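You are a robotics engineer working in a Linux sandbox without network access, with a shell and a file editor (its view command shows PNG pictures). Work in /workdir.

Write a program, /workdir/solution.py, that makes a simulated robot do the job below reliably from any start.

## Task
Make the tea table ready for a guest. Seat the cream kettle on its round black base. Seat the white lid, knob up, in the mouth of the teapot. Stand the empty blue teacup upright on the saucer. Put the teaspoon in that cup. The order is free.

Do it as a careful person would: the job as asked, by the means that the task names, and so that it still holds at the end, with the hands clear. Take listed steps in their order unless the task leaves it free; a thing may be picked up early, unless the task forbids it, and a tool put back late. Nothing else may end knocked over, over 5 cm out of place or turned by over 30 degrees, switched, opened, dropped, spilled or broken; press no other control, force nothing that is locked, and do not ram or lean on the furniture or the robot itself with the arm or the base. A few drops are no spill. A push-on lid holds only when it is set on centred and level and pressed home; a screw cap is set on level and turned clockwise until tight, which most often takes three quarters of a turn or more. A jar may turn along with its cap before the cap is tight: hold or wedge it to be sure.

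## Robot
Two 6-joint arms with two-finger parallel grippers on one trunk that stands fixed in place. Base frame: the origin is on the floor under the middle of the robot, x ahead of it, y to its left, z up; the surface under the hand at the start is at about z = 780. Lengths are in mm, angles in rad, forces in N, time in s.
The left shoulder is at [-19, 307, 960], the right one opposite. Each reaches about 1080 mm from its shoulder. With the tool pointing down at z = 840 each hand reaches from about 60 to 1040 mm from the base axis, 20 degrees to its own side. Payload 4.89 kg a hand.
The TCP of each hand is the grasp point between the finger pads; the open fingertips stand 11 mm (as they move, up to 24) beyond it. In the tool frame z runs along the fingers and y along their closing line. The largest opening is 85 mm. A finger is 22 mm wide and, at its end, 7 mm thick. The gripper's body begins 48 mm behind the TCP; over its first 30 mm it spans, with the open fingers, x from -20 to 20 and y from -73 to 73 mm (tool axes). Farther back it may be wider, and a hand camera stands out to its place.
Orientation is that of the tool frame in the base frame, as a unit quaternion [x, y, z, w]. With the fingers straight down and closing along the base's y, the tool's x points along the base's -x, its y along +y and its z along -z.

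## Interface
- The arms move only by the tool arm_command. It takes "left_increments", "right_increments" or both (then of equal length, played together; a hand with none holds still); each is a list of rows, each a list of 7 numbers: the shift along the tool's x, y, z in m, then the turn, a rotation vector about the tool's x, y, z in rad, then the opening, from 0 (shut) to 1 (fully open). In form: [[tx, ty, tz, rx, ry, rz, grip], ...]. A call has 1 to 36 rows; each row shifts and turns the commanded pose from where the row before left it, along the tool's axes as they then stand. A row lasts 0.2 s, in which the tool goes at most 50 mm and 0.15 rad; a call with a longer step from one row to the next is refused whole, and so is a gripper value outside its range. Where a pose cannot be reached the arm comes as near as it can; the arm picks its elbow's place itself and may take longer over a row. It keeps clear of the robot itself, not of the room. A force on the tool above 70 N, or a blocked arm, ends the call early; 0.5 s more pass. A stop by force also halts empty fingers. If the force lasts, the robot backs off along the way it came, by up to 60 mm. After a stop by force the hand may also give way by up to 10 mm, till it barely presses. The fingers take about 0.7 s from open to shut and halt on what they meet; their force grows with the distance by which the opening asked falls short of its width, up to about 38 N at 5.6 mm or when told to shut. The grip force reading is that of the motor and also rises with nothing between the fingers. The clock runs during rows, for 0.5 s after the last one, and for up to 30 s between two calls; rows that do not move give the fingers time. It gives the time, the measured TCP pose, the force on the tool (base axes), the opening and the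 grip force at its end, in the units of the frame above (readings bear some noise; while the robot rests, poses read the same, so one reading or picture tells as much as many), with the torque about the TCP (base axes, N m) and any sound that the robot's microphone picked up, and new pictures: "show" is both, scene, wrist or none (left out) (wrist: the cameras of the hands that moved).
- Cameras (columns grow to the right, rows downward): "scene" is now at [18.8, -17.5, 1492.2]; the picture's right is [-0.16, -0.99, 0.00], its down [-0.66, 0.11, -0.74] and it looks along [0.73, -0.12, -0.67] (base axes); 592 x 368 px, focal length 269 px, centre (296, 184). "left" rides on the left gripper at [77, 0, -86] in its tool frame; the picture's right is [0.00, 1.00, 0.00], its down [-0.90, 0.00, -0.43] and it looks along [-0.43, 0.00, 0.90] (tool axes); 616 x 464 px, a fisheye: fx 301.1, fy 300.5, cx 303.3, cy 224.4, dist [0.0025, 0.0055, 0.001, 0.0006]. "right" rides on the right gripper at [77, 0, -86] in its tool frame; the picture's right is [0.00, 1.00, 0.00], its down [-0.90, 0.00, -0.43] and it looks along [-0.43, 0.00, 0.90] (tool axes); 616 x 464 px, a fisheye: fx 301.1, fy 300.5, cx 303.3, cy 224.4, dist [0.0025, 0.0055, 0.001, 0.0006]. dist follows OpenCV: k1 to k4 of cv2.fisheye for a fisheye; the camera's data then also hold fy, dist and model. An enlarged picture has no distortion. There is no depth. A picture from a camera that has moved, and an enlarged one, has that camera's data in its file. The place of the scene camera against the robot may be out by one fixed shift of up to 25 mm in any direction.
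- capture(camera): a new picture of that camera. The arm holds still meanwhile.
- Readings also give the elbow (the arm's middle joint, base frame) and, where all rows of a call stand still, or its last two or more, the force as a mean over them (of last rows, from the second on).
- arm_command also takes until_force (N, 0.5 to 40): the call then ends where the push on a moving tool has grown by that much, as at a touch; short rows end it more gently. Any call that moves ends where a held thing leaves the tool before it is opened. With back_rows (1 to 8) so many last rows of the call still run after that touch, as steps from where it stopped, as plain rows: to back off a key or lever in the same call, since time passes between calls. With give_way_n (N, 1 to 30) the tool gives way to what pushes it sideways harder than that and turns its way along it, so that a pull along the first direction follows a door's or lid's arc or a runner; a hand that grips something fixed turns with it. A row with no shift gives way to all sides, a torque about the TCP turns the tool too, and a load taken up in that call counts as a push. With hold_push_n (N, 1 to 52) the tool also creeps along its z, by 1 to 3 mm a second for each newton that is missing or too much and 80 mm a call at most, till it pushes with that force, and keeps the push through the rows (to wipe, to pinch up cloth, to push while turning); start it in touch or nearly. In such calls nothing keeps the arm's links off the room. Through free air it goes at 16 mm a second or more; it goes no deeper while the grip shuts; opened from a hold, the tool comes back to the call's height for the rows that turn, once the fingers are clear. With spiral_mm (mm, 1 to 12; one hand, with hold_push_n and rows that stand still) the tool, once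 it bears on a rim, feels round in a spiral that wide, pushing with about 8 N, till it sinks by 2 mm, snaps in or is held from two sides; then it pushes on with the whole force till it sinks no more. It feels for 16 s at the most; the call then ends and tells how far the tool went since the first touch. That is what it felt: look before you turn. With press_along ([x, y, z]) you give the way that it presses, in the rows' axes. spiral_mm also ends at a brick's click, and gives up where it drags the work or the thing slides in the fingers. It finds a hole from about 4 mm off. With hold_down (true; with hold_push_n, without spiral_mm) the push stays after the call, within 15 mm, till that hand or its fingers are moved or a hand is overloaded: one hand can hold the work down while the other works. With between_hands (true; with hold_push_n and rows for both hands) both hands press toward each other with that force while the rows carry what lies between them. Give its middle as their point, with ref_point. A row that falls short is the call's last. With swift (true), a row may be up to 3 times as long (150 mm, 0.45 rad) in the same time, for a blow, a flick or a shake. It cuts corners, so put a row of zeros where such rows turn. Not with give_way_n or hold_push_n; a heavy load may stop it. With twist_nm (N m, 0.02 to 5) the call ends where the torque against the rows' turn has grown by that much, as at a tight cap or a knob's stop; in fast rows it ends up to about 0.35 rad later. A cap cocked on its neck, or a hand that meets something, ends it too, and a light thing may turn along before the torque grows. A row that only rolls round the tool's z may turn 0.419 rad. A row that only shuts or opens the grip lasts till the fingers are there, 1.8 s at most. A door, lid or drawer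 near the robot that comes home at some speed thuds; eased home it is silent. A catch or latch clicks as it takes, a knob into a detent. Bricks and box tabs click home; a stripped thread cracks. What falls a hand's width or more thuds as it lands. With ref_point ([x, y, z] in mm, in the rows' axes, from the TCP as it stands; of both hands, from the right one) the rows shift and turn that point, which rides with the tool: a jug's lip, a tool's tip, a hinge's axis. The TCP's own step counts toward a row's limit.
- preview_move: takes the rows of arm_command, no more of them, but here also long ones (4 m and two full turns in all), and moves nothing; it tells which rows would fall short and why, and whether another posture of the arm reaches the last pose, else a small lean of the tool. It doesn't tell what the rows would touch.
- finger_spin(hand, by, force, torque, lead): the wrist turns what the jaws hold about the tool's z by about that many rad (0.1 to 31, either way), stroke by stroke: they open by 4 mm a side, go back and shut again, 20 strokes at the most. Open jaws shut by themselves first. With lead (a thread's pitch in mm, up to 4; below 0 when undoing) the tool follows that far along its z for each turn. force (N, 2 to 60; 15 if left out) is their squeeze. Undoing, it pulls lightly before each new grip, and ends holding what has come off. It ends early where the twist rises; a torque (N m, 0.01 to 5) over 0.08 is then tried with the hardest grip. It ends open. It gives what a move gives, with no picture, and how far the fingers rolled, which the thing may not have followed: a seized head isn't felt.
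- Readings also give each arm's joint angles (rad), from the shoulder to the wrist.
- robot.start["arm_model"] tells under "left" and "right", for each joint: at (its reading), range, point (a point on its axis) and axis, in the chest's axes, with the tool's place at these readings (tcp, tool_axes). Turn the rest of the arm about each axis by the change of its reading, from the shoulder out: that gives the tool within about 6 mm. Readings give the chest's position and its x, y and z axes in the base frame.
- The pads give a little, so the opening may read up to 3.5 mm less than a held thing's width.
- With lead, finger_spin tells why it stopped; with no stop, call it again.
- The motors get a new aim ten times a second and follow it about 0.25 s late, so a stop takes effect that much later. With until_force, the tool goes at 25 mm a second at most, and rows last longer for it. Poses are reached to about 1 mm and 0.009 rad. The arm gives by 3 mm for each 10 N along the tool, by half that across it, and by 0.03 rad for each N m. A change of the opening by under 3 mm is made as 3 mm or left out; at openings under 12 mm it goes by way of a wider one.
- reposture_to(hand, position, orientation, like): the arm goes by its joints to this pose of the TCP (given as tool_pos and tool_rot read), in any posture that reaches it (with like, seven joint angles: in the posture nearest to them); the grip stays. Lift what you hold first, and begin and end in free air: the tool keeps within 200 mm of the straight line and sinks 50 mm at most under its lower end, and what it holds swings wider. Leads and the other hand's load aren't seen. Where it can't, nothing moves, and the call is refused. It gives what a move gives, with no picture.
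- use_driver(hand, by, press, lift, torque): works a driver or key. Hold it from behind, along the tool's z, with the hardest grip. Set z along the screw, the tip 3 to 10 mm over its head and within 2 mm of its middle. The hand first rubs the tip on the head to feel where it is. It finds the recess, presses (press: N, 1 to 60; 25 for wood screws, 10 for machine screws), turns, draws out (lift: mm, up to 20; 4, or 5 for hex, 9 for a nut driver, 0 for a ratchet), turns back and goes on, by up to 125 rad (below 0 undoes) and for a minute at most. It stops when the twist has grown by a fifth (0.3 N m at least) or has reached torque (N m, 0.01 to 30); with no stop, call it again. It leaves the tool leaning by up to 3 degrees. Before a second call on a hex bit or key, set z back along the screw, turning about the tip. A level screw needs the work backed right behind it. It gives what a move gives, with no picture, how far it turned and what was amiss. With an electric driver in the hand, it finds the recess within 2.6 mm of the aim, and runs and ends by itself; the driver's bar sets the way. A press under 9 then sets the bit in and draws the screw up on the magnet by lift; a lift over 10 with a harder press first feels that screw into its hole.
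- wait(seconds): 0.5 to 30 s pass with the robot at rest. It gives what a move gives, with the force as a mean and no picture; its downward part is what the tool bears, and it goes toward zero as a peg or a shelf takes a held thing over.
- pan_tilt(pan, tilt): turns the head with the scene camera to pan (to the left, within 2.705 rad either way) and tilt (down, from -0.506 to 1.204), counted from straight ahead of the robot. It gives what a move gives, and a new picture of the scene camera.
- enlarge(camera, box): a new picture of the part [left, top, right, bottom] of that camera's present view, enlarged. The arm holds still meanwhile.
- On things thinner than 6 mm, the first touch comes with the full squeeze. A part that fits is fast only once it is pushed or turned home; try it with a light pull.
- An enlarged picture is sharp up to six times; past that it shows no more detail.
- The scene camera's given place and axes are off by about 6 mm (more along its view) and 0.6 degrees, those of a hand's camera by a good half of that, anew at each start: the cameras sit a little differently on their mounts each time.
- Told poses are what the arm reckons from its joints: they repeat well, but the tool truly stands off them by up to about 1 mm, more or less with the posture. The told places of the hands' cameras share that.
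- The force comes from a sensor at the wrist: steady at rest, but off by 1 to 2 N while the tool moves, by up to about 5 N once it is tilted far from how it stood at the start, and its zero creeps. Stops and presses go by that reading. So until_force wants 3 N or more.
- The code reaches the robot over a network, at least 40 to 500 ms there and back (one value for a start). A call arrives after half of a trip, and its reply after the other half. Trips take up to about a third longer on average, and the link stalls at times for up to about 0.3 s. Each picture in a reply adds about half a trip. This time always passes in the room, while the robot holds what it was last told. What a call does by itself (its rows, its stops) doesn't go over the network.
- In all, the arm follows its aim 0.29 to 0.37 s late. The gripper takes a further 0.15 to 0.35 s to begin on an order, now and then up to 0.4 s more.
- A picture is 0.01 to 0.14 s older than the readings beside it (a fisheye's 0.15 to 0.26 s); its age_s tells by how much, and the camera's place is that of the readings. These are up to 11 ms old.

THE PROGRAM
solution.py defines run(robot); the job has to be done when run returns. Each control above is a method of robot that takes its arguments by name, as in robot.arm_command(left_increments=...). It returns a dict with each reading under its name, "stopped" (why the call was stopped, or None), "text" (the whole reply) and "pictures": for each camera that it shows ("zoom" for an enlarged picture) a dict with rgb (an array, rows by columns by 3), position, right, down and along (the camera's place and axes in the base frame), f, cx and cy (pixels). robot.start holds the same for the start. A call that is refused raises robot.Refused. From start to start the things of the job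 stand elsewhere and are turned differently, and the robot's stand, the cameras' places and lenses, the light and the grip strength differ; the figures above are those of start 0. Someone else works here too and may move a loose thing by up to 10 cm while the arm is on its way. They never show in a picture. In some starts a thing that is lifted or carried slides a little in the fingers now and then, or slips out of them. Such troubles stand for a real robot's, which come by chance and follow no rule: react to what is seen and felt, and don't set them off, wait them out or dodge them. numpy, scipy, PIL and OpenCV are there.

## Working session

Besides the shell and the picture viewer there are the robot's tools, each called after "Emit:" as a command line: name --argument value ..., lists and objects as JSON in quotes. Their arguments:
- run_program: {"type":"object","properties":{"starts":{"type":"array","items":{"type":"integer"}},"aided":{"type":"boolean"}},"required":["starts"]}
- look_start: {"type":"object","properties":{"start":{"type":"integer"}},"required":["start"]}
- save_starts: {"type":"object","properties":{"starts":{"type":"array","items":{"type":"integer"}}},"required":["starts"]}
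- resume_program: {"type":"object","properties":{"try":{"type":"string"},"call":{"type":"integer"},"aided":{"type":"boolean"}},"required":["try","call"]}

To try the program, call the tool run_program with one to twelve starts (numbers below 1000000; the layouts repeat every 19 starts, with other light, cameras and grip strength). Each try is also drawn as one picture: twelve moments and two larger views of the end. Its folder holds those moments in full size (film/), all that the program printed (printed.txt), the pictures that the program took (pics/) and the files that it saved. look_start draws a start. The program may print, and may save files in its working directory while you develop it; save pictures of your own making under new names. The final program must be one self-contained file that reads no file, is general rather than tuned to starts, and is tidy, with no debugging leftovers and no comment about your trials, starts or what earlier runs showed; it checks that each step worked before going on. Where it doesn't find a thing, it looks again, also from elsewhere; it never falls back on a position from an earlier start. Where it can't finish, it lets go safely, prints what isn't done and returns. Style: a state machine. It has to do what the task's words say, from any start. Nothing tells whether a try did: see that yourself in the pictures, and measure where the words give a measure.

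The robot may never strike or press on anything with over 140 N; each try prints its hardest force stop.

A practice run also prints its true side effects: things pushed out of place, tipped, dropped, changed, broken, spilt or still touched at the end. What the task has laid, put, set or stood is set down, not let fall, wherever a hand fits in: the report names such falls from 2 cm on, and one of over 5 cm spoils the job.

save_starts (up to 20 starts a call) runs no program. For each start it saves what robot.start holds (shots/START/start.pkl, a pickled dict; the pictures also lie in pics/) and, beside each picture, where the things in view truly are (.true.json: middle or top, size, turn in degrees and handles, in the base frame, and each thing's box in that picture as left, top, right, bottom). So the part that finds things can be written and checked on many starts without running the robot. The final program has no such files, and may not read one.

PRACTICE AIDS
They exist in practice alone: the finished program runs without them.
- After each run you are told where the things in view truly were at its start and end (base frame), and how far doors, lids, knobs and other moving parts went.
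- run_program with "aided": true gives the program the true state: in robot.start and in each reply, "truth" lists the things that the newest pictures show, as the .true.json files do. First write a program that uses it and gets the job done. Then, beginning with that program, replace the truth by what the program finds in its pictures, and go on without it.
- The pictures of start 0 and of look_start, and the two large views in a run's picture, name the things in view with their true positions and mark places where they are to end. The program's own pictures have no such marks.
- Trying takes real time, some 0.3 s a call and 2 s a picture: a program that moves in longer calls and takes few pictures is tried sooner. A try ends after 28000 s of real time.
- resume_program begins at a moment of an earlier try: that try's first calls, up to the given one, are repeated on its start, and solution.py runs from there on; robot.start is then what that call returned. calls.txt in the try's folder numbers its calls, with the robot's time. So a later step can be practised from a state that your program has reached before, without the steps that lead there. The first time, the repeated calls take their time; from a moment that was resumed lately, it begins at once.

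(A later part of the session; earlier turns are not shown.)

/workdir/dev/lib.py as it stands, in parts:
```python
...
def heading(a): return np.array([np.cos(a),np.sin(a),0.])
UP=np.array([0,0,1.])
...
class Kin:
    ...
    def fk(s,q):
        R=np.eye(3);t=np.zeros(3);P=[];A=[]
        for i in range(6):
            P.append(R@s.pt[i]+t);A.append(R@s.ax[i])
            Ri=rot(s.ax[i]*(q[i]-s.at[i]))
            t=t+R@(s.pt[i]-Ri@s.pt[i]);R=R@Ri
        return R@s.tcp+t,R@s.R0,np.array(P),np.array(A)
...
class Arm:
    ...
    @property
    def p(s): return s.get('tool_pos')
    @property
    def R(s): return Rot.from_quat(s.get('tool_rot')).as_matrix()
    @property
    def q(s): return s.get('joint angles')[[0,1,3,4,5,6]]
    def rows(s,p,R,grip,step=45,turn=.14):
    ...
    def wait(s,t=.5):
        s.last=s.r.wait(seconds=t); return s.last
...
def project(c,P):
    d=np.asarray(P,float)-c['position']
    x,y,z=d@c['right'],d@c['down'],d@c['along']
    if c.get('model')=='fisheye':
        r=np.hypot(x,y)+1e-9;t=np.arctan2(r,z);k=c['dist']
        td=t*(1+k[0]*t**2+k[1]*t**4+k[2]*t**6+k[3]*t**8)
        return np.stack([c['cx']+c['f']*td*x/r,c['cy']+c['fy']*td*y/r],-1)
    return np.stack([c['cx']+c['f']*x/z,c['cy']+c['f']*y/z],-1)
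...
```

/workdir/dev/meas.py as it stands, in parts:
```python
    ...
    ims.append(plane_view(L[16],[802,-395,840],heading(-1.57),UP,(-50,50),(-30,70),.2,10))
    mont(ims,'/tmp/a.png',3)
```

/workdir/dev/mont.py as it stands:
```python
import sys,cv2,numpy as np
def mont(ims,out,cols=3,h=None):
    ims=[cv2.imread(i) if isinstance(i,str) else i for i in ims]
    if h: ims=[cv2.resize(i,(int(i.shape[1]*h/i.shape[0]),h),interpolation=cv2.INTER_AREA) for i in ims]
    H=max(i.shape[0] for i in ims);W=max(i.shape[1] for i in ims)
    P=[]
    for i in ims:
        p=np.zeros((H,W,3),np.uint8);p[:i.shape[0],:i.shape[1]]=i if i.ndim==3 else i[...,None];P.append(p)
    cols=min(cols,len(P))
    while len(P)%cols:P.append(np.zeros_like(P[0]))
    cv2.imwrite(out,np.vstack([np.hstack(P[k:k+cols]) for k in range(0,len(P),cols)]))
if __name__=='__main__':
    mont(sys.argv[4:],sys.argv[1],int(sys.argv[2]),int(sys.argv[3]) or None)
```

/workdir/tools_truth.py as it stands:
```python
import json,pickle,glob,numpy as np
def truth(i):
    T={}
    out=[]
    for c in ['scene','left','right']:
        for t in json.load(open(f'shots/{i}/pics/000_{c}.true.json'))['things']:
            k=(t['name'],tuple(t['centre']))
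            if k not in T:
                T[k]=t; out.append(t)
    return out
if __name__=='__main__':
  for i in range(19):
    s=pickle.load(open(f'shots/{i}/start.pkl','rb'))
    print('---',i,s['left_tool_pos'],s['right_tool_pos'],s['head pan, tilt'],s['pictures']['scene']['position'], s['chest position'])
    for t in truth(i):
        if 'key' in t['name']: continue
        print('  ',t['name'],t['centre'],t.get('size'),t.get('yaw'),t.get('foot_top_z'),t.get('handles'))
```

```bash
cd /workdir; python3 - <<'E'
import sys,glob; sys.path.insert(0,'dev')
from meas import *
L=pickle.load(open('runs/008_start11/log.pkl','rb'))
U=heading(-np.pi/4);V=heading(np.pi/4)
def pv(c,o,ex,ey,xr,yr,res,grid=100):
    X,Y=np.meshgrid(np.arange(*xr,res)+res/2,np.arange(yr[1],yr[0],-res)-res/2)
    uv=project(c,np.array(o,float)+X[...,None]*ex+Y[...,None]*ey).astype(np.float32)-.5
    im=cv2.remap(c['rgb'],uv[...,0],uv[...,1],cv2.INTER_CUBIC)[...,::-1].copy()
    for x in range(-1000,2500,grid):
        u=int((x-xr[0])/res);cv2.line(im,(u,0),(u,14),(0,255,0),1);cv2.putText(im,str(x),(u,10),0,.3,(255,0,0))
        v=int((yr[1]-x)/res);cv2.line(im,(0,v),(14,v),(0,255,0),1);cv2.putText(im,str(x),(0,v),0,.3,(255,0,0))
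    return im
ims=[pv(L[k],V*690,U,UP,(-500,1300),(600,1900),3) for k in (1,2)]
ims.append(pv(L[3],U*1200,-V,UP,(-800,1000),(600,1900),3))
ims.append(pv(L[0],[0,0,840],U,V,(100,1300),(0,866),2))
ims.append(L[1]['rgb'][::-1,::-1,::-1]);ims.append(L[3]['rgb'][::-1,::-1,::-1])
mont(ims,'/tmp/a.png',3)
E
```

```text
(no output)
```

View /tmp/a.png

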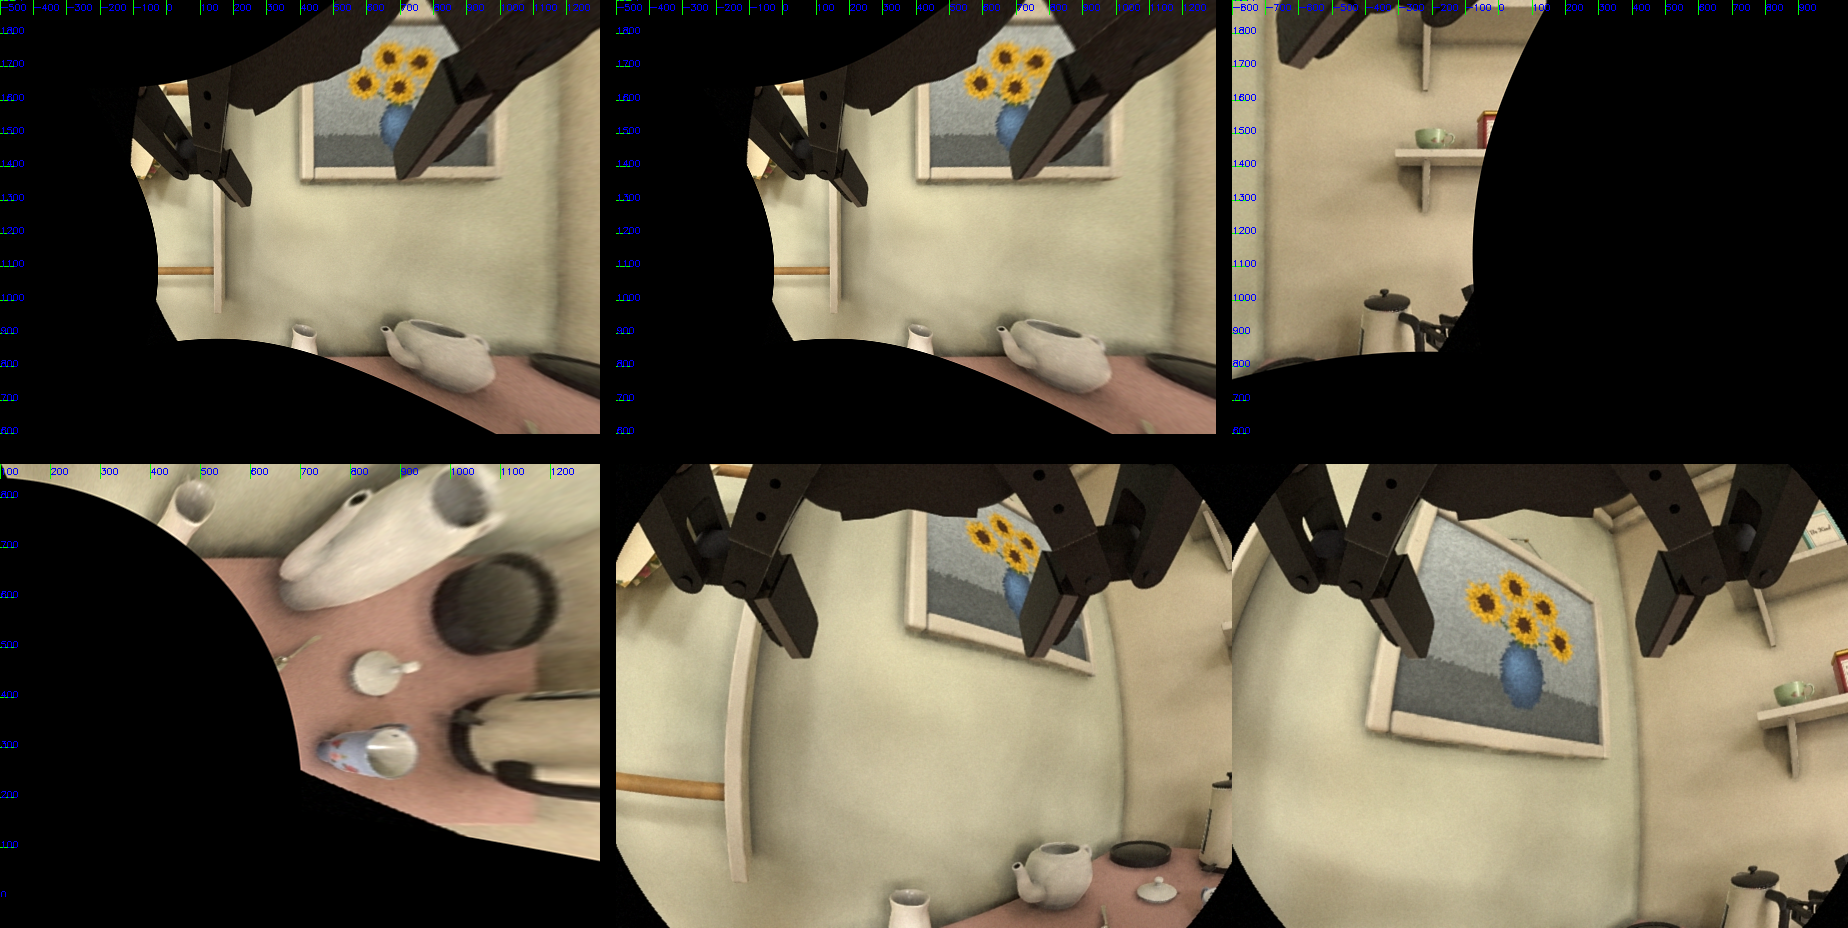

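Emit:
save_starts --starts '[19,20,21,22,23,24,25,26,27,28,29,30,31,32,33,34,35,36,45,64]'

```text
shots/19: start.pkl, pics/000_scene.true.json, pics/000_right.true.json, pics/000_left.true.json
shots/20: start.pkl, pics/000_scene.true.json, pics/000_right.true.json, pics/000_left.true.json
shots/21: start.pkl, pics/000_scene.true.json, pics/000_right.true.json, pics/000_left.true.json
shots/22: start.pkl, pics/000_scene.true.json, pics/000_right.true.json, pics/000_left.true.json
shots/23: start.pkl, pics/000_scene.true.json, pics/000_right.true.json, pics/000_left.true.json
shots/24: start.pkl, pics/000_scene.true.json, pics/000_right.true.json, pics/000_left.true.json
shots/25: start.pkl, pics/000_scene.true.json, pics/000_right.true.json, pics/000_left.true.json
shots/26: start.pkl, pics/000_scene.true.json, pics/000_right.true.json, pics/000_left.true.json
shots/27: start.pkl, pics/000_scene.true.json, pics/000_right.true.json, pics/000_left.true.json
shots/28: start.pkl, pics/000_scene.true.json, pics/000_right.true.json, pics/000_left.true.json
shots/29: start.pkl, pics/000_scene.true.json, pics/000_right.true.json, pics/000_left.true.json
shots/30: start.pkl, pics/000_scene.true.json, pics/000_right.true.json, pics/000_left.true.json
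shots/31: start.pkl, pics/000_scene.true.json, pics/000_right.true.json, pics/000_left.true.json
shots/32: start.pkl, pics/000_scene.true.json, pics/000_right.true.json, pics/000_left.true.json
shots/33: start.pkl, pics/000_scene.true.json, pics/000_right.true.json, pics/000_left.true.json
shots/34: start.pkl, pics/000_scene.true.json, pics/000_right.true.json, pics/000_left.true.json
shots/35: start.pkl, pics/000_scene.true.json, pics/000_right.true.json, pics/000_left.true.json
shots/36: start.pkl, pics/000_scene.true.json, pics/000_right.true.json, pics/000_left.true.json
shots/45: start.pkl, pics/000_scene.true.json, pics/000_right.true.json, pics/000_left.true.json
shots/64: start.pkl, pics/000_scene.true.json, pics/000_right.true.json, pics/000_left.true.json
```

```bash
cd /workdir
cat > dev/stats.py <<'E'
import sys; sys.path.insert(0,'/workdir/dev'); sys.path.insert(0,'/workdir')
from lib import *
from tools_truth import truth
np.set_printoptions(precision=2,suppress=True,linewidth=170)
U=heading(-np.pi/4);V=heading(np.pi/4)
def lab(rgb):
    l=np.log(rgb.astype(float)+4);return np.stack([l[...,0]-l[...,1],l[...,2]-l[...,1],l[...,1]],-1)
S=[]
for i in list(range(37)):
    if i%19==7: continue
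    s=pickle.load(open(f'/workdir/shots/{i}/start.pkl','rb'))
    row=[]
    for cam in ['scene','left','right']:
        c=s['pictures'][cam]
        u,v=np.meshgrid(np.arange(300,700,10),np.arange(180,500,10))
        P=u[...,None]*U+v[...,None]*V+840*UP
        uv=project(c,P).reshape(-1,2).astype(int);ok=(uv[:,0]>=0)&(uv[:,0]<c['rgb'].shape[1])&(uv[:,1]>=0)&(uv[:,1]<270)
        row+=list(np.median(lab(c['rgb'][uv[ok,1],uv[ok,0]]),0))
    S.append(row)
S=np.array(S);print(np.percentile(S,[0,10,50,90,100],axis=0))
for i in [1,7,26,45,64,20]:
    s=pickle.load(open(f'/workdir/shots/{i}/start.pkl','rb'))
    print(i,[(t['name'][:9],t['centre'][:2]) for t in truth(i) if t['name'] in('kettle','kettle base','floral saucer')],s['pictures']['left']['f'],s['pictures']['scene']['f'],s['pictures']['left']['rgb'].shape)
s=pickle.load(open('/workdir/shots/1/start.pkl','rb'))
K=Kin(s['arm_model']['right'],np.array(s['chest position']))
log,T=pickle.load(open('/workdir/runs/003_start1/log.pkl','rb'))
print(K.fk(np.array([-0.309,-0.021,1.618,1.595,1.573,-0.311]))[0],[560.1,-439.4,1132.0])
s=pickle.load(open('/workdir/shots/11/start.pkl','rb'))
K=Kin(s['arm_model']['right'],np.array(s['chest position']))
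print(K.fk(np.array([-0.49,0.03,1.9,0.35,-1.08,-0.01]))[0],[699.8,-479.8,1149.7])
print(K.fk(np.zeros(6))[2],K.fk(np.zeros(6))[3],K.fk(np.zeros(6))[0],K.fk(np.zeros(6))[1])
K=Kin(s['arm_model']['left'],np.array(s['chest position']))
print(K.fk(np.zeros(6))[2],K.fk(np.zeros(6))[3],K.fk(np.zeros(6))[0],K.fk(np.zeros(6))[1])
E
python3 dev/stats.py
```

```text
[[ 0.19 -0.21  4.49  0.21 -0.21  4.6   0.2  -0.2   4.49]
 [ 0.24 -0.16  4.56  0.23 -0.17  4.7   0.24 -0.17  4.6 ]
 [ 0.27 -0.13  4.77  0.27 -0.13  4.84  0.27 -0.13  4.75]
 [ 0.31 -0.09  4.87  0.31 -0.08  5.08  0.31 -0.09  4.94]
 [ 0.39 -0.04  4.91  0.32 -0.04  5.14  0.32 -0.03  5.02]]
1 [('kettle', [935.0, -606.0]), ('kettle ba', [1021.0, -284.0]), ('floral sa', [467.0, -166.0])] 301.1 254.3 (464, 616, 3)
7 [('kettle', [1046.0, 268.0]), ('kettle ba', [1062.0, 598.0]), ('floral sa', [447.0, 269.0])] 301.1 293.8 (464, 616, 3)
26 [('kettle', [1046.0, 268.0]), ('kettle ba', [1062.0, 598.0]), ('floral sa', [447.0, 269.0])] 301.1 242.4 (464, 616, 3)
45 [('kettle', [1046.0, 268.0]), ('kettle ba', [1062.0, 598.0]), ('floral sa', [447.0, 269.0])] 301.1 229.3 (464, 616, 3)
64 [('kettle', [1046.0, 268.0]), ('kettle ba', [1062.0, 598.0]), ('floral sa', [447.0, 269.0])] 301.1 247.9 (464, 616, 3)
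20 [('kettle', [935.0, -606.0]), ('kettle ba', [1021.0, -284.0]), ('floral sa', [467.0, -166.0])] 301.1 294.9 (464, 616, 3)
[ 560.32 -439.52 1132.41] [560.1, -439.4, 1132.0]
[ 699.37 -479.74 1145.03] [699.8, -479.8, 1149.7]
[[  60.   -420.    960.  ]
 [  59.99 -281.99  960.  ]
 [  59.96 -413.06 1384.95]
 [  59.86 -413.   1776.93]
 [  59.83 -285.99 1776.93]
 [ 159.84 -185.98 1776.95]] [[ 0.  0.  1.]
 [-0.  1.  0.]
 [-0.  1.  0.]
 [ 0. -1.  0.]
 [-1. -0.  0.]
 [ 0.  1. -0.]] [ 159.91  -43.88 1776.85] [[-1.  0.  0.]
 [ 0.  0.  1.]
 [ 0.  1. -0.]]
[[  60.    420.    960.  ]
 [  59.94  282.01  960.  ]
 [  60.    412.94 1384.99]
 [  59.99  412.97 1776.98]
 [  59.97  285.97 1776.98]
 [ 159.98  185.98 1776.93]] [[ 0.  0. -1.]
 [ 0.  1.  0.]
 [ 0.  1. -0.]
 [-0. -1. -0.]
 [ 1. -0.  0.]
 [ 0.  1. -0.]] [ 159.94   43.88 1776.97] [[-1.  0. -0.]
 [ 0. -0. -1.]
 [-0. -1.  0.]]
```

```bash
mkdir -p /workdir/parts; cd /workdir; cat > parts/10_head.py <<'E'
"""Make the tea table ready: cup on saucer, spoon in cup, lid in teapot, kettle on base.

One arm does the work, the one nearer to the table. Its camera is calibrated on the specks of
the table top; things are found by their known shapes and colours. A state machine then takes
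each job through look, grasp, carry, set down and check. Lengths are in mm, angles in rad.
"""
from dataclasses import dataclass, field
from itertools import product

import cv2
import numpy as np
from scipy.optimize import least_squares
from scipy.spatial.transform import Rotation, Slerp

UP = np.array([0.0, 0.0, 1.0])

TABLE_Z = 840.0
TABLE_SIZE = np.array([915.0, 530.0])

FULL_OPENING = 85.0
CAMERA_AT = np.array([77.0, 0.0, -86.0])
CAMERA_ALONG = np.array([-0.4323, 0.0, 0.9018])


class Trouble(Exception):
    """A step did not work out as it should."""


# ---------------------------------------------------------------- geometry

def unit(v):
    v = np.asarray(v, float)
    return v / (np.linalg.norm(v, axis=-1, keepdims=True) + 1e-12)


def length(v):
    return np.linalg.norm(v, axis=-1)


def dot(a, b):
    return (a * b).sum(-1)


def wrap(angle):
    return (angle + np.pi) % (2 * np.pi) - np.pi


def heading(angle):
    return np.stack([np.cos(angle), np.sin(angle), np.zeros_like(angle, float)], -1)


def bearing(v):
    return np.arctan2(v[..., 1], v[..., 0])


def turn(rotation_vector):
    return Rotation.from_rotvec(rotation_vector).as_matrix()


def turn_vector(matrix):
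    return Rotation.from_matrix(matrix).as_rotvec()


def pose(position, rotation=np.eye(3)):
    matrix = np.eye(4)
    matrix[:3, :3], matrix[:3, 3] = rotation, position
    return matrix


def standing(x, y, height=0.0, yaw=0.0):
    """The pose of an upright thing whose foot is at that height over the table."""
    return pose([x, y, TABLE_Z + height], turn(yaw * UP))


def shifted(start, shift):
    return pose(start[:3, 3] + shift, start[:3, :3])


def drawn_back(tool, distance):
    return shifted(tool, -distance * tool[:3, 2])


def apply(matrix, points):
    return np.asarray(points, float) @ matrix[:3, :3].T + matrix[:3, 3]


def yaw_of(matrix):
    return bearing(matrix[:3, 0])


def tilt_of(matrix):
    return np.arccos(np.clip(matrix[2, 2], -1, 1))


def gap(a, b):
    """The level distance between two poses."""
    return length(a[:2, 3] - b[:2, 3])


def tool_axes(azimuth, lean=0.0, roll=0.0):
    """Fingers leaning from straight down toward the azimuth; without roll the camera trails."""
    z = heading(azimuth) * np.sin(lean) - UP * np.cos(lean)
    y = heading(azimuth + np.pi / 2)
    return np.column_stack([np.cross(y, z), y, z]) @ turn(roll * UP)


def line(*corners, spacing=12.0):
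    """Poses along straight lines from corner to corner."""
    path = [corners[0][None]]
    for a, b in zip(corners, corners[1:]):
        swing = turn_vector(a[:3, :3].T @ b[:3, :3])
        count = 1 + int(max(length(b[:3, 3] - a[:3, 3]), 250 * length(swing)) / spacing)
        share = np.linspace(0, 1, count + 1)[1:, None]
        leg = np.tile(np.eye(4), (count, 1, 1))
        leg[:, :3, :3] = a[:3, :3] @ turn(share * swing)
        leg[:, :3, 3] = a[:3, 3] + share * (b[:3, 3] - a[:3, 3])
        path.append(leg)
    return np.concatenate(path)


def ring(radius, height, count, phase=0.0):
    return heading(phase + np.arange(count) * 2 * np.pi / count) * radius + height * UP


def trace(corners, spacing):
    """Evenly spaced points along a line through the corners."""
    corners = np.asarray(corners, float)
    way = np.r_[0, np.cumsum(length(np.diff(corners, axis=0)))]
    at = np.linspace(0, way[-1], 1 + int(np.ceil(way[-1] / spacing)))
    return np.stack([np.interp(at, way, column) for column in corners.T], -1)


def fingertip(opening):
    """How far the fingertips stand beyond the TCP at this opening."""
    return np.sqrt(57.0 ** 2 - (opening / 2 - 6) ** 2) - 33


E
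cat > parts/20_picture.py <<'E'
# ---------------------------------------------------------------- pictures

class Picture:
    """A picture with its camera. Colours are held as log(red/green), log(blue/green), log(green)."""

    def __init__(self, data, tool=None, opening=FULL_OPENING):
        self.data, self.tool, self.opening = data, tool, opening
        self.size = np.array(data["rgb"].shape[1::-1])
        log = np.log(cv2.GaussianBlur(data["rgb"].astype(np.float32), (0, 0), 0.8) + 4)
        self.colour = np.dstack([log[..., 0] - log[..., 1], log[..., 2] - log[..., 1], log[..., 1]])
        self.table_colour = np.array([0.27, -0.13, 4.8], np.float32)
        self.screens = np.zeros((0, 4))
        self.correct(np.zeros(6))

    def correct(self, error):
        """Place the camera as told, plus a shift and a turn along its own axes."""
        told = np.column_stack([self.data[axis] for axis in ("right", "down", "along")])
        self.position = self.data["position"] + told @ error[:3]
        self.axes = told @ turn(error[3:])

    def project(self, points):
        local = (points - self.position) @ self.axes
        side, depth = local[..., :2], local[..., 2:]
        if self.data.get("model") == "fisheye":
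            flat = unit(side) * np.arctan2(length(side)[..., None], depth)
        else:
            flat = side / np.maximum(depth, 1e-3)
        return flat * self.data["f"] + (self.data["cx"], self.data["cy"])

    def on_level(self, pixels, z):
        """Where the rays of these pixels of an undistorted picture come to the height z."""
        flat = (pixels - np.array([self.data["cx"], self.data["cy"]])) / self.data["f"]
        rays = flat @ self.axes[:, :2].T + self.axes[:, 2]
        return self.position + rays * ((z - self.position[2]) / rays[..., 2:])

    def read(self, layer, pixels):
        count = pixels.size // 2
        grid = np.resize((pixels - 0.5).astype(np.float32), (count // 1000 + 1, 1000, 2))
        values = cv2.remap(layer, grid, None, cv2.INTER_LINEAR, borderMode=cv2.BORDER_REPLICATE)
        return values.reshape(-1, *layer.shape[2:])[:count].reshape(pixels.shape[:-1] + layer.shape[2:])

    def shows(self, points):
        """Which points lie in the picture, hidden neither by the fingers nor by what they hold."""
        pixels = self.project(points)
        seen = (pixels > 2).all(-1) & (pixels < self.size - 2).all(-1)
        if self.tool is not None:
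            eye, local = (apply(np.linalg.inv(self.tool), p) for p in (self.position, points))
            rays = local - eye
            for x, reach in ((13.0, fingertip(self.opening) + 3), (-11.0, fingertip(self.opening) + 3),
                             (22.0, -12.0)):
                share = (x - eye[0]) / np.minimum(rays[..., 0], -1e-6)
                y, z = eye[1] + share * rays[..., 1], eye[2] + share * rays[..., 2]
                seen &= (share > 1) | (z > reach) | ((np.abs(y) < self.opening / 2 - 3) & (z > -28))
        rays = points - self.position
        for *centre, radius in self.screens:
            share = np.clip(rays @ (centre - self.position) / dot(rays, rays), 0, 1)
            seen &= length(self.position + share[..., None] * rays - centre) > radius
        return seen

    def pinkness(self):
        """Per pixel, from 0 to 1: could this be the table top, in whatever light?"""
        red, blue, bright = np.moveaxis(self.colour, -1, 0)
        return (ramp(red, 0.1, 0.17) * ramp(red, 0.48, 0.4) * ramp(red + blue, -0.02, 0.06)
                * ramp(blue, -0.3, -0.23) * ramp(bright, 3.7, 4.0))

    def balance(self, table):
        """Take the table's colour in this picture as the measure for all other colours."""
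        points = table.grid(10.0).reshape(-1, 3)
        pixels = self.project(points[self.shows(points)])
        if len(pixels):
            pink = self.read(self.colour, pixels)[self.read(self.pinkness(), pixels) > 0.5]
            if len(pink) > 15:
                self.table_colour = np.median(pink, axis=0)


def ramp(value, zero, one):
    return np.clip((value - zero) / (one - zero), 0, 1)


def level_grid(low, high, spacing, z):
    x, y = np.meshgrid(np.arange(low[0], high[0], spacing), np.arange(low[1], high[1], spacing),
                       indexing="ij")
    return np.stack([x, y, np.full_like(x, z, float)], -1)


class Table:
    """The table top; its frame lies in its middle, x along the long side."""

    def __init__(self, x, y, yaw):
        self.pose = standing(x, y, yaw=yaw)
        self.inverse = np.linalg.inv(self.pose)

    def grid(self, spacing, margin=0.0):
        half = TABLE_SIZE / 2 + margin
        return apply(self.pose, level_grid(-half, half, spacing, 0.0))

    def inset(self, points):
        """How far the points lie inside the table's outline."""
        return (TABLE_SIZE / 2 - np.abs(apply(self.inverse, points)[..., :2])).min(-1)


def find_table(pictures):
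    """The rectangle of the table's size that is pink inside and not pink around it."""
    pinkness = [picture.pinkness() for picture in pictures]

    def search(x, y, yaws, reach, spacing):
        best = (-np.inf, None)
        inner = np.round(TABLE_SIZE / spacing / 2).astype(int) * 2 + 1
        outer = inner + 2 * int(60 / spacing)
        for yaw in yaws:
            points = Table(x, y, yaw).grid(spacing, reach + 60)
            vote, weight = 0, 1e-6
            for picture, pink in zip(pictures, pinkness):
                trust = picture.shows(points) * (0.1 if picture.tool is None else 1.0)
                vote = vote + trust * (picture.read(pink, picture.project(points)) - 0.3)
                weight = weight + trust
            vote = vote / np.maximum(weight, 0.25)
            inside, around = (cv2.boxFilter(vote, -1, tuple(size[::-1].tolist()), normalize=False,
                                            borderType=cv2.BORDER_CONSTANT) for size in (inner, outer))
            score = (2 * inside - around) / inner.prod()
            at = np.unravel_index(score.argmax(), score.shape)
            best = max(best, (score[at], (*points[at][:2], yaw)), key=lambda entry: entry[0])
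        return best

    _, (x, y, yaw) = search(700, 0, np.radians(np.arange(-90, 90, 5)), 800, 20.0)
    _, (x, y, yaw) = search(x, y, yaw + np.radians(np.arange(-6, 7, 1.5)), 60, 8.0)
    score, place = search(x, y, yaw + np.radians(np.arange(-1, 1.1, 0.5)), 20, 5.0)
    return Table(*place) if score > 0.08 else None


E
cat > parts/50_arm.py <<'E'
# ---------------------------------------------------------------- the arm and the room

JOINTS = [0, 1, 3, 4, 5, 6]


class Kinematics:
    """A six-joint arm with three parallel joints. Works on whole arrays of poses or postures."""

    def __init__(self, start, side):
        model = start["arm_model"][side]
        points, axes = np.array(model["point"])[JOINTS], np.array(model["axis"])[JOINTS]
        self.sign = 1.0 if side == "right" else -1.0
        self.shoulder = points[0] + start["chest position"]
        self.upper, self.fore = length(np.cross(points[2:4] - points[1:3], axes[1]))
        self.offset = abs((points[4] - points[0]) @ axes[1])
        self.wrist = abs((points[5] - points[4]) @ axes[4])
        self.hand = abs((model["tcp"] - points[4]) @ axes[5])
        self.low, self.high = np.array(model["range"])[JOINTS].T + [[0.08], [-0.08]]

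    def outward(self, point):
        return bearing(point - self.shoulder)

    def forward(self, q):
        """The tool's poses, and spheres that enclose the links."""
        azimuth = self.sign * q[:, 0]
        out, inward = heading(azimuth), self.sign * heading(azimuth + np.pi / 2)

        def pitched(angle):
            return out * np.sin(angle)[:, None] + UP * np.cos(angle)[:, None]

        elbow = self.shoulder + self.upper * pitched(q[:, 1])
        bend = elbow + self.fore * pitched(q[:, 1] + q[:, 2])
        pitch = q[:, 1] + q[:, 2] - q[:, 3]
        link = pitched(pitch + np.pi / 2)
        first = bend + self.offset * inward
        second = first + self.wrist * link
        z = inward * np.cos(q[:, 4:5]) - pitched(pitch) * np.sin(q[:, 4:5])
        x = -link * np.cos(q[:, 5:]) - self.sign * np.cross(z, link) * np.sin(q[:, 5:])
        tools = np.tile(np.eye(4), (len(q), 1, 1))
        tools[:, :3] = np.stack([x, np.cross(z, x), z, second + self.hand * z], -1)
        balls = [(elbow, 70), (elbow + self.offset * inward, 75), (bend - 10 * inward, 55),
                 ((bend + first) / 2, 50), (first - 15 * link, 55), ((first + second) / 2, 50),
                 (second - 15 * z, 55)]
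        balls += [(elbow + share * (bend - elbow), 55) for share in (0.2, 0.4, 0.6, 0.8)]
        return tools, np.stack([np.c_[centre, np.full(len(q), radius)] for centre, radius in balls], 1)

    def inverse(self, tools, flipped):
        """The joint angles for these poses, and whether each is within easy reach."""
        x, z = tools[:, :3, 0], tools[:, :3, 2]
        second = tools[:, :3, 3] - self.hand * z - self.shoulder
        radius = np.maximum(length(second[:, :2]), self.offset)
        azimuth = bearing(second) - self.sign * np.arcsin(self.offset / radius)
        out, inward = heading(azimuth), self.sign * heading(azimuth + np.pi / 2)
        way = -1.0 if flipped else 1.0
        q5 = way * np.arccos(np.clip(dot(z, inward), -1, 1))
        pitch = np.arctan2(-way * dot(z, out), -way * z[:, 2])
        link = out * np.cos(pitch)[:, None] - UP * np.sin(pitch)[:, None]
        first = second - self.wrist * link
        ahead, above = dot(first, out), first[:, 2]
        cosine = (ahead ** 2 + above ** 2 - self.upper ** 2 - self.fore ** 2) / (2 * self.upper * self.fore)
        q3 = np.arccos(np.clip(cosine, -1, 1))
        q2 = np.arctan2(ahead, above) - np.arctan2(self.fore * np.sin(q3), self.upper + self.fore * np.cos(q3))
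        middle = (self.low[3] + self.high[3]) / 2
        q4 = middle + wrap(q2 + q3 - pitch - middle)
        q6 = self.sign * np.arctan2(-dot(x, np.cross(z, link)), -dot(x, link))
        q = np.stack([self.sign * azimuth, q2, q3, q4, q5, q6], -1)
        easy = (q3 > 0.22) & (np.abs(np.sin(q5)) > 0.3) & (radius > 300)
        return q, easy & (q > self.low).all(-1) & (q < self.high).all(-1)


def gripper_balls(opening):
    """Spheres (x, y, z, radius) in the tool frame that enclose the hand and its camera."""
    tip, half = fingertip(opening), opening / 2
    finger = np.array([(6, half + 3.5, tip - 5, 5), (-6, half + 3.5, tip - 5, 5),
                       (5, half + 5, tip - 18, 7), (-5, half + 5, tip - 18, 7),
                       (0, half + 15, tip - 40, 16), (0, half / 2 + 34, -45, 18), (0, 50, -68, 22)])
    body = [(0, 0, -70, 26), (0, 0, -100, 42), (0, 0, -145, 44), (0, 0, -195, 48),
            (-42, 0, -85, 22), (55, 0, -100, 14), (81, 0, -95, 22)]
    return np.vstack([finger, finger * [1, -1, 1, 1], body])


def placed(poses, balls):
    """The spheres as they lie at each of the poses."""
    centres = np.einsum("nij,bj->nbi", poses[:, :3, :3], balls[:, :3]) + poses[:, None, :3, 3]
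    return np.concatenate([centres, np.broadcast_to(balls[:, 3:], centres.shape[:2] + (1,))], -1)


class Room:
    """What is in the way: the table, walls behind its far edges, and upright cylinders on it."""

    def __init__(self, table):
        self.table = table
        self.things = {}
        self.walls = []
        for axis, way in product((0, 1), (-1, 1)):
            normal = way * table.pose[:3, axis]
            distance = normal @ table.pose[:3, 3] + TABLE_SIZE[axis] / 2
            if distance > 0:
                self.walls.append((normal, distance + 8, axis == 0))

    def clearance(self, balls, without=(), floor=True):
        """The least distance of the spheres (last but one axis) from the room."""
        centres, z = balls[..., :3], balls[..., 2]
        over_table = self.table.inset(centres) > -100
        free = z - np.where(over_table, TABLE_Z if floor else -np.inf, TABLE_Z + 90)
        for normal, distance, has_shelf in self.walls:
            ahead = distance - centres @ normal
            depth, under = (170, 1360) if has_shelf else (50, 1300)
            free = np.minimum(free, np.minimum(ahead, np.maximum(ahead - depth, under - z)))
        for name, cylinders in self.things.items():
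            if name not in without:
                for x, y, radius, low, high in cylinders:
                    aside = np.hypot(centres[..., 0] - x, centres[..., 1] - y) - radius
                    over = np.maximum(low - z, z - high)
                    outside = np.hypot(np.maximum(aside, 0), np.maximum(over, 0))
                    free = np.minimum(free, outside + np.minimum(np.maximum(aside, over), 0))
        return (free - balls[..., 3]).min(-1)


class Arm:
    """One arm with its hand and camera: plans its ways through the room and follows them."""

    def __init__(self, robot, side, room):
        self.robot, self.side, self.room = robot, side, room
        self.kinematics = Kinematics(robot.start, side)
        self.state = robot.start
        self.opening = min(self.width, FULL_OPENING)
        self.camera_error = np.zeros(6)
        self.load = np.zeros((0, 4))

    def reading(self, name):
        return np.array(self.state[f"{self.side}_{name}"], float)

    @property
    def tool(self):
        return pose(self.reading("tool_pos"), Rotation.from_quat(self.reading("tool_rot")).as_matrix())

    @property
    def posture(self):
        return self.reading("joint angles")[JOINTS]

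    @property
    def flipped(self):
        return self.posture[4] < 0

    @property
    def width(self):
        return float(self.reading("width"))

    def clearance(self, postures, opening, **options):
        tools, links = self.kinematics.forward(postures)
        hand = placed(tools, np.vstack([gripper_balls(opening), self.load]))
        return np.minimum(self.room.clearance(links), self.room.clearance(hand, **options))

    def leeway(self, tools, opening, flipped=False, **options):
        """The least clearance on the way through these poses; far below zero if out of reach."""
        postures, easy = self.kinematics.inverse(tools, flipped)
        if not easy.all() or (np.abs(np.diff(postures, axis=0)) > 1).any():
            return -1000.0
        return self.clearance(postures, opening, **options).min()

    def command(self, rows, **options):
        self.state = self.robot.arm_command(**{f"{self.side}_increments": rows}, **options)
        return self.state["stopped"]

    def follow(self, tools, step=45.0, **options):
        """Move from where the tool is through the poses, easing in and out. Tells why it stopped."""
        tools = np.concatenate([self.tool[None], tools])
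        spins = Rotation.from_matrix(tools[:, :3, :3])
        legs = np.maximum(length(np.diff(tools[:, :3, 3], axis=0)) / step,
                          (spins[:-1].inv() * spins[1:]).magnitude() / min(0.135, step / 150))
        way = np.r_[0, np.cumsum(legs + 1e-9)]
        count = int(way[-1]) + (3 if step > 5 and way[-1] > 1 else 1)
        pace = np.minimum(1, (np.minimum(np.arange(count), np.arange(count)[::-1]) + 1) / 3 + (step <= 5))
        at = np.minimum(np.r_[0, np.cumsum(pace)] / pace.sum() * way[-1], way[-1])
        spins = Slerp(way, spins)(at)
        places = np.stack([np.interp(at, way, tools[:, i, 3]) for i in range(3)], -1)
        rows = np.c_[spins[:-1].inv().apply(np.diff(places, axis=0)) / 1000,
                     (spins[:-1].inv() * spins[1:]).as_rotvec(),
                     np.full(count, self.opening / FULL_OPENING)].tolist()
        for first in range(0, count, 36):
            stopped = self.command(rows[first:first + 36], **options)
            if stopped:
                return stopped
        return None

    def move(self, tools, step=45.0, **options):
        """Follow the poses to their end, or raise."""
        tools = tools.reshape(-1, 4, 4)
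        stopped = self.follow(tools, step, **options)
        if stopped:
            raise Trouble(f"a move was cut short ({stopped})")
        if length(self.tool[:3, 3] - tools[-1, :3, 3]) > 12:
            raise Trouble("a move fell short of its goal")

    def settle(self, goal):
        """Take out what the last move left over."""
        for _ in range(2):
            rest = np.linalg.inv(self.tool) @ goal
            if length(rest[:3, 3]) > 0.7 or length(turn_vector(rest[:3, :3])) > 0.005:
                self.move(goal, 10)

    def set_opening(self, opening):
        self.opening = opening
        self.command([[0, 0, 0, 0, 0, 0, opening / FULL_OPENING]] * 2)

    def rest(self, seconds=0.5):
        self.state = self.robot.wait(seconds=seconds)

    def route(self, goal):
        """Postures from here to the goal's posture that keep clear of the room, or None."""
        here = self.posture
        opening = max(self.opening, min(self.width, FULL_OPENING))
        need = min(20.0, self.clearance(np.stack([here, goal]), opening).min() - 1)

        def retreats(posture):
            tool = self.kinematics.forward(posture[None])[0][0]
            home = -heading(self.kinematics.outward(tool[:3, 3]))
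            found = [posture]
            for up, back in ((70, 0), (60, 80), (150, 60), (150, 200), (260, 150), (260, 300)):
                raised = shifted(tool, up * UP + back * home)
                postures, easy = self.kinematics.inverse(raised[None], posture[4] < 0)
                if easy[0] and abs(postures[0, 5] - posture[5]) < 1.5:
                    found.append(postures[0])
            return found

        ways = [[here, a, b, goal] for a, b in product(retreats(here), retreats(goal))]
        for way in sorted(ways, key=lambda way: length(np.diff(way, axis=0)[:, :4]).sum()):
            postures = trace(way, 0.04)
            if self.clearance(postures, opening).min() >= need:
                return postures
        return None

    def go(self, tool, flipped=False):
        """Bring the tool to a pose in free air."""
        if flipped != self.flipped:
            self.flip_wrist()
        postures, easy = self.kinematics.inverse(tool[None], flipped)
        way = self.route(postures[0]) if easy[0] else None
        if way is None:
            raise Trouble("no clear way for the arm")
        self.move(np.concatenate([self.kinematics.forward(way)[0], tool[None]]))

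    def flip_wrist(self):
        """Change to the wrist's other posture, high up and close to the robot."""
        flipped = self.flipped
        azimuth = self.kinematics.outward(self.room.table.pose[:3, 3]) - self.kinematics.sign * 0.2
        place = self.kinematics.shoulder + 600 * heading(azimuth) + 330 * UP
        before, after = (pose(place, tool_axes(azimuth, 1.2, np.pi * way)) for way in (flipped, not flipped))
        self.go(before, flipped)
        like = np.insert(self.kinematics.inverse(after[None], not flipped)[0][0], 2, 0.0)
        self.state = self.robot.reposture_to(
            hand=self.side, position=place.tolist(), like=like.tolist(),
            orientation=Rotation.from_matrix(after[:3, :3]).as_quat().tolist())
        if self.flipped == flipped:
            raise Trouble("the wrist did not change its posture")

    def snap(self, centre=None, radius=None):
        """An undistorted picture of the ball around the centre, or of all ahead of the fingers."""
        lens, tool = self.robot.start["pictures"][self.side], self.tool
        height, width = lens["rgb"].shape[:2]
        box = np.array([0.16 * width, 0, 0.84 * width, 0.66 * height])
        if centre is not None:
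            ray = apply(np.linalg.inv(tool), centre) - CAMERA_AT
            side = np.array([ray[1], ray @ np.cross(CAMERA_ALONG, [0, 1, 0])])
            middle = (lens["cx"], lens["cy"]) + lens["f"] * unit(side) * np.arctan2(length(side), ray @ CAMERA_ALONG)
            half = lens["f"] * np.clip(radius / length(ray), 0.15, 0.7)
            middle = np.clip(middle, 30, (width - 30, height - 30))
            box = np.clip(np.r_[middle - half, middle + half], 0, (width, height, width, height))
        reply = self.robot.enlarge(camera=self.side, box=[int(edge) for edge in box])
        picture = Picture(reply["pictures"]["zoom"], tool, min(self.width, FULL_OPENING))
        picture.correct(self.camera_error)
        picture.screens = placed(tool[None], self.load)[0]
        picture.balance(self.room.table)
        return picture

    def view_pose(self, centre, azimuth, lean, distance, roll=0.0):
        """The pose from which the camera sees the centre clear of the fingers, leaning by that much."""
        aim = turn([0, -0.2, 0]) @ UP
        axes = tool_axes(azimuth, lean, roll) @ turn([0, 0.2, 0])
        return pose(centre - axes @ (CAMERA_AT + distance * aim), axes)

    def look_at(self, centre, radius, distance, lean=0.0, aside=0.0, roll=0.0, without=()):
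        """Take a picture from the free viewpoint that comes nearest to the one asked for."""
        azimuth = self.kinematics.outward(centre) + aside
        choices = product(np.arange(0, 1.1, 0.1), (0, -0.3, 0.3, -0.6, 0.6), (0, 60, 130), (0, -1.4, 1.4))
        for more, swing, farther, spin in sorted(
                choices, key=lambda c: c[0] + 0.4 * abs(c[1]) + c[2] / 500 + 0.15 * abs(c[3])):
            tool = self.view_pose(centre, azimuth + swing, lean + more, distance + farther, roll + spin)
            sight = trace([apply(tool, CAMERA_AT), centre], 20)[:-2]
            sight = np.c_[sight, np.linspace(0, radius / 2, len(sight))]
            hidden = self.room.clearance(sight, without, floor=False) < 0
            if not hidden and self.leeway(tool[None], FULL_OPENING) > 25:
                self.go(tool)
                self.rest()
                return self.snap(centre, radius)
        raise Trouble("no free viewpoint")


E
cat > dev/build.sh <<'E'
cd /workdir; cat parts/*.py > dev/core.py
E
sh dev/build.sh; cat > dev/t_table.py <<'E'
import sys,time,pickle,glob; sys.path.insert(0,'/workdir/dev')
from core import *
np.set_printoptions(precision=2,suppress=True,linewidth=170)
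for d in sorted(glob.glob('/workdir/shots/*'),key=lambda d:int(d.split('/')[-1])):
    s=pickle.load(open(d+'/start.pkl','rb'))
    t=time.time()
    P=[Picture(s['pictures']['scene'])]
    for side in ('left','right'):
        P.append(Picture(s['pictures'][side],pose(s[side+'_tool_pos'],Rotation.from_quat(s[side+'_tool_rot']).as_matrix())))
    T=find_table(P)
    print(d.split('/')[-1],None if T is None else (T.pose[:2,3].round().tolist(),round(float(np.degrees(yaw_of(T.pose))),1)),round(time.time()-t,1),end=' | ')
for side in ('left','right'):
    K=Kinematics(s,side);q=np.array(s[side+'_joint angles'])[JOINTS]
    T,_=K.forward(q[None]);print(T[0],s[side+'_tool_pos'],K.inverse(T,False),q)
    Q=np.random.uniform([-1,-.5,.4,0,-2.5,-3],[1,1,2,3,2.5,3],(5,6))
    from lib import Kin
    K2=Kin(s['arm_model'][side],np.array(s['chest position']))
    for q in Q:
        T,_=K.forward(q[None]);p,R,_,_=K2.fk(q);print(np.abs(T[0,:3,3]-p).max().round(2),np.abs(T[0,:3,:3]-R).max().round(4),np.abs(K.inverse(T,q[4]<0)[0]-q).max().round(4),end=';')
E
python3 dev/t_table.py
```

```text
0 ([792.0, -241.0], -46.0) 0.4 | 1 ([795.0, -234.0], -45.0) 0.4 | 2 ([790.0, -232.0], -45.5) 0.4 | 3 ([796.0, -229.0], -45.0) 0.4 | 4 ([792.0, -225.0], -45.0) 0.4 | 5 ([793.0, -229.0], -44.5) 0.4 | 6 ([800.0, -233.0], -45.0) 0.4 | 7 ([727.0, 454.0], -1.0) 0.4 | 8 ([790.0, -232.0], -45.5) 0.4 | 9 ([778.0, -215.0], -46.5) 0.4 | 10 ([788.0, -245.0], -45.5) 0.4 | 11 ([779.0, -221.0], -45.5) 0.4 | 12 ([792.0, -230.0], -46.0) 0.4 | 13 ([792.0, -230.0], -45.0) 0.4 | 14 ([792.0, -230.0], -45.0) 0.4 | 15 ([800.0, -233.0], -45.5) 0.4 | 16 ([792.0, -230.0], -45.5) 0.4 | 17 ([792.0, -241.0], -46.0) 0.4 | 18 ([791.0, -231.0], -45.5) 0.4 | 19 ([792.0, -241.0], -46.0) 0.4 | 20 ([795.0, -234.0], -45.0) 0.4 | 21 ([792.0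, -225.0], -45.5) 0.4 | 22 ([786.0, -247.0], -46.0) 0.4 | 23 ([779.0, -225.0], -44.5) 0.4 | 24 ([791.0, -237.0], -45.0) 0.4 | 25 ([804.0, -229.0], -45.0) 0.4 | 26 ([723.0, 454.0], -0.5) 0.4 | 27 ([794.0, -227.0], -45.5) 0.4 | 28 ([794.0, -239.0], -45.0) 0.4 | 29 ([794.0, -227.0], -46.0) 0.4 | 30 ([785.0, -236.0], -47.5) 0.4 | 31 ([797.0, -236.0], -44.5) 0.4 | 32 ([792.0, -237.0], -46.5) 0.4 | 33 ([789.0, -226.0], -45.5) 0.4 | 34 ([791.0, -230.0], -46.5) 0.4 | 35 ([787.0, -229.0], -45.5) 0.4 | 36 ([794.0, -232.0], -45.0) 0.4 | 45 ([728.0, 462.0], 0.0) 0.4 | 64 ([732.0, 457.0], -0.5) 0.4 | [[  -1.     -0.      0.    505.77]
 [  -0.      1.      0.    582.1 ]
 [  -0.      0.     -1.   1219.  ]
 [   0.      0.      0.      1.  ]] [505.5, 581.7, 1219.0] (array([[-0.63, -0.07,  1.44,  1.37,  1.57, -0.63]]), array([ True])) [-0.64 -0.07  1.44  1.37  1.57 -0.63]
0.04 0.0001 0.0;0.04 0.0001 0.0;0.04 0.0001 0.0;0.06 0.0001 0.0;0.05 0.0001 0.0;[[  -1.      0.      0.    470.76]
 [  -0.      1.     -0.     53.6 ]
 [  -0.     -0.     -1.   1141.87]
 [   0.      0.      0.      1.  ]] [471.2, 53.0, 1142.3] (array([[0.64, 0.29, 1.24, 1.53, 1.57, 0.64]]), array([ True])) [0.64 0.29 1.24 1.53 1.57 0.64]
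0.06 0.0001 0.0;0.11 0.0001 0.0;0.05 0.0 0.0;0.08 0.0001 0.0;0.12 0.0001 0.0;
```

```bash
cd /workdir; cat > parts/30_calib.py <<'E'
# ---------------------------------------------------------------- camera calibration

def match_specks(pictures, table):
    """Specks of the table top found in two pictures: (picture, pixel, other picture, pixel) each."""
    spacing, patch, reach = 0.8, 11, 22
    points = table.grid(spacing)
    inside = table.inset(points) > 15
    maps = []
    for picture in pictures:
        pixels = picture.project(points)
        pink = (picture.read(picture.pinkness(), pixels) > 0.5).astype(np.uint8)
        bare = cv2.morphologyEx(pink, cv2.MORPH_CLOSE, np.ones((9, 9))) * (inside & picture.shows(points))
        bare = cv2.erode(bare, np.ones((2 * patch + 5,) * 2))
        bright = cv2.GaussianBlur(picture.read(picture.colour[..., 2].copy(), pixels), (0, 0), 1.0)
        maps.append((bright - cv2.GaussianBlur(bright, (0, 0), 5.0), bare))

    def summit(before, top, after):
        return 0.5 * (before - after) / (before - 2 * top + after)

    matches, wide = [], patch + reach
    for i, (detail, bare) in enumerate(maps):
        specks = cv2.goodFeaturesToTrack(detail, 70, 0.01, 15, mask=bare, blockSize=7)
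        for column, row in ([] if specks is None else specks.reshape(-1, 2).astype(int)):
            if min(row, column, len(detail) - 1 - row, detail.shape[1] - 1 - column) < wide:
                continue
            speck = detail[row - patch:row + patch + 1, column - patch:column + patch + 1]
            for j in range(i + 1, len(maps)):
                if not maps[j][1][row, column]:
                    continue
                window = maps[j][0][row - wide:row + wide + 1, column - wide:column + wide + 1]
                fit = cv2.matchTemplate(window, speck, cv2.TM_CCOEFF_NORMED)
                r, c = np.unravel_index(fit.argmax(), fit.shape)
                if fit[r, c] > 0.75 and 0 < min(r, c) and max(r, c) < 2 * reach:
                    step = (r - reach + summit(*fit[r - 1:r + 2, c]), c - reach + summit(*fit[r, c - 1:c + 2]))
                    there = points[row, column] + table.pose[:3, :2] @ step * spacing
                    matches.append((i, *pictures[i].project(points[row, column]), j, *pictures[j].project(there)))
    return np.array(matches).reshape(-1, 6)


def calibrate(pictures, table):
    """The shift and turn of a hand camera on its mount that make its pictures agree, or None."""
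    matches = match_specks(pictures, table)
    if len(matches) < 40:
        return None
    spread = np.array([4, 4, 4, 0.006, 0.006, 0.006])

    def misfit(error):
        places = np.zeros((2, len(matches), 3))
        for index, picture in enumerate(pictures):
            picture.correct(error * spread)
            for side, seen in enumerate((matches[:, :3], matches[:, 3:])):
                own = seen[:, 0] == index
                places[side, own] = picture.on_level(seen[own, 1:], TABLE_Z)
        return np.r_[(places[0] - places[1])[:, :2].ravel(), 0.5 * error]

    error = least_squares(misfit, np.zeros(6), loss="soft_l1", f_scale=0.7).x
    error = least_squares(misfit, error, loss="cauchy", f_scale=0.5).x
    return error * spread if np.median(np.abs(misfit(error))) < 0.8 else None


E
sh dev/build.sh
cat > solution.py <<'E'
import sys,pickle; sys.path.insert(0,'/workdir/dev')
from core import *
np.set_printoptions(precision=2,suppress=True,linewidth=170)
def run(robot):
    s=robot.start
    P=[Picture(s['pictures']['scene'])]
    for side in ('left','right'):
        P.append(Picture(s['pictures'][side],pose(s[side+'_tool_pos'],Rotation.from_quat(s[side+'_tool_rot']).as_matrix())))
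    table=find_table(P);room=Room(table)
    room.things['unseen']=[(*table.pose[:2,3],540,TABLE_Z,TABLE_Z+235)]
    sides=('left','right') if table.pose[1,3]>0 else ('right','left')
    A,B=(Arm(robot,x,room) for x in sides)
    B.go(pose(B.kinematics.shoulder+[340,170*B.kinematics.sign,240],tool_axes(0.)))
    A.state=B.state
    S=[]
    for x,y,dist,lean,roll in [(-260,0,460,0,0),(-100,0,370,0,1.5),(-60,0,400,0,-1.5),(-60,0,440,.7,0),(-40,170,480,0,0),(260,130,480,0,0),(260,-120,480,0,0)]:
        try: S.append(A.look_at(apply(table.pose,[x,y,0]),300,dist,lean,roll=roll,without=['unseen']))
        except Trouble as e: print('trouble',e)
        print(A.tool[:3,3],A.posture)
    err=calibrate(S,table);print(err*[1,1,1,1e3,1e3,1e3]);A.camera_error=err
    T={}
    for r in [robot.start,A.state,robot.capture(camera='scene')]:
        for t in r['truth']:
            if t['name']=='floral teacup' and (abs(t['yaw']-45)<.5 and t['centre'][1]>-100 or t['centre'][0]<350 or t['centre'][2]>1000): continue
            T[t['name']]=t
    room.things={n:[(*t['centre'][:2],max(t['size'][:2])/2,TABLE_Z,t['foot_top_z'][1]+(35 if n=='kettle' else 0))] for n,t in T.items() if 'size' in t and t['centre'][2]<1000}
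    room.things['x']=[(600,80,150,840,945)] if A.side=='right' else []
    C={}
    for n,rad,dist,lean in [('floral saucer',100,260,0),('floral teacup',85,250,.1),('teaspoon',100,250,0),('teapot lid',70,240,.2),('teapot',100,270,.1),('kettle base',125,330,.3),('kettle',170,420,.5)]:
        if n not in T: continue
        c=np.array(T[n]['centre'],float)
        if n=='teapot': c[2]=955
        try: p=A.look_at(c,rad,dist,lean,without=[n,'x']);C[n]=(p.data,p.tool)
        except Trouble as e: print('trouble',n,e)
    pickle.dump(dict(table=table.pose,side=A.side,survey=[(p.data,p.tool) for p in S],close=C,truth=T,err=err),open('data.pkl','wb'))
E
```

```text
(no output)
```

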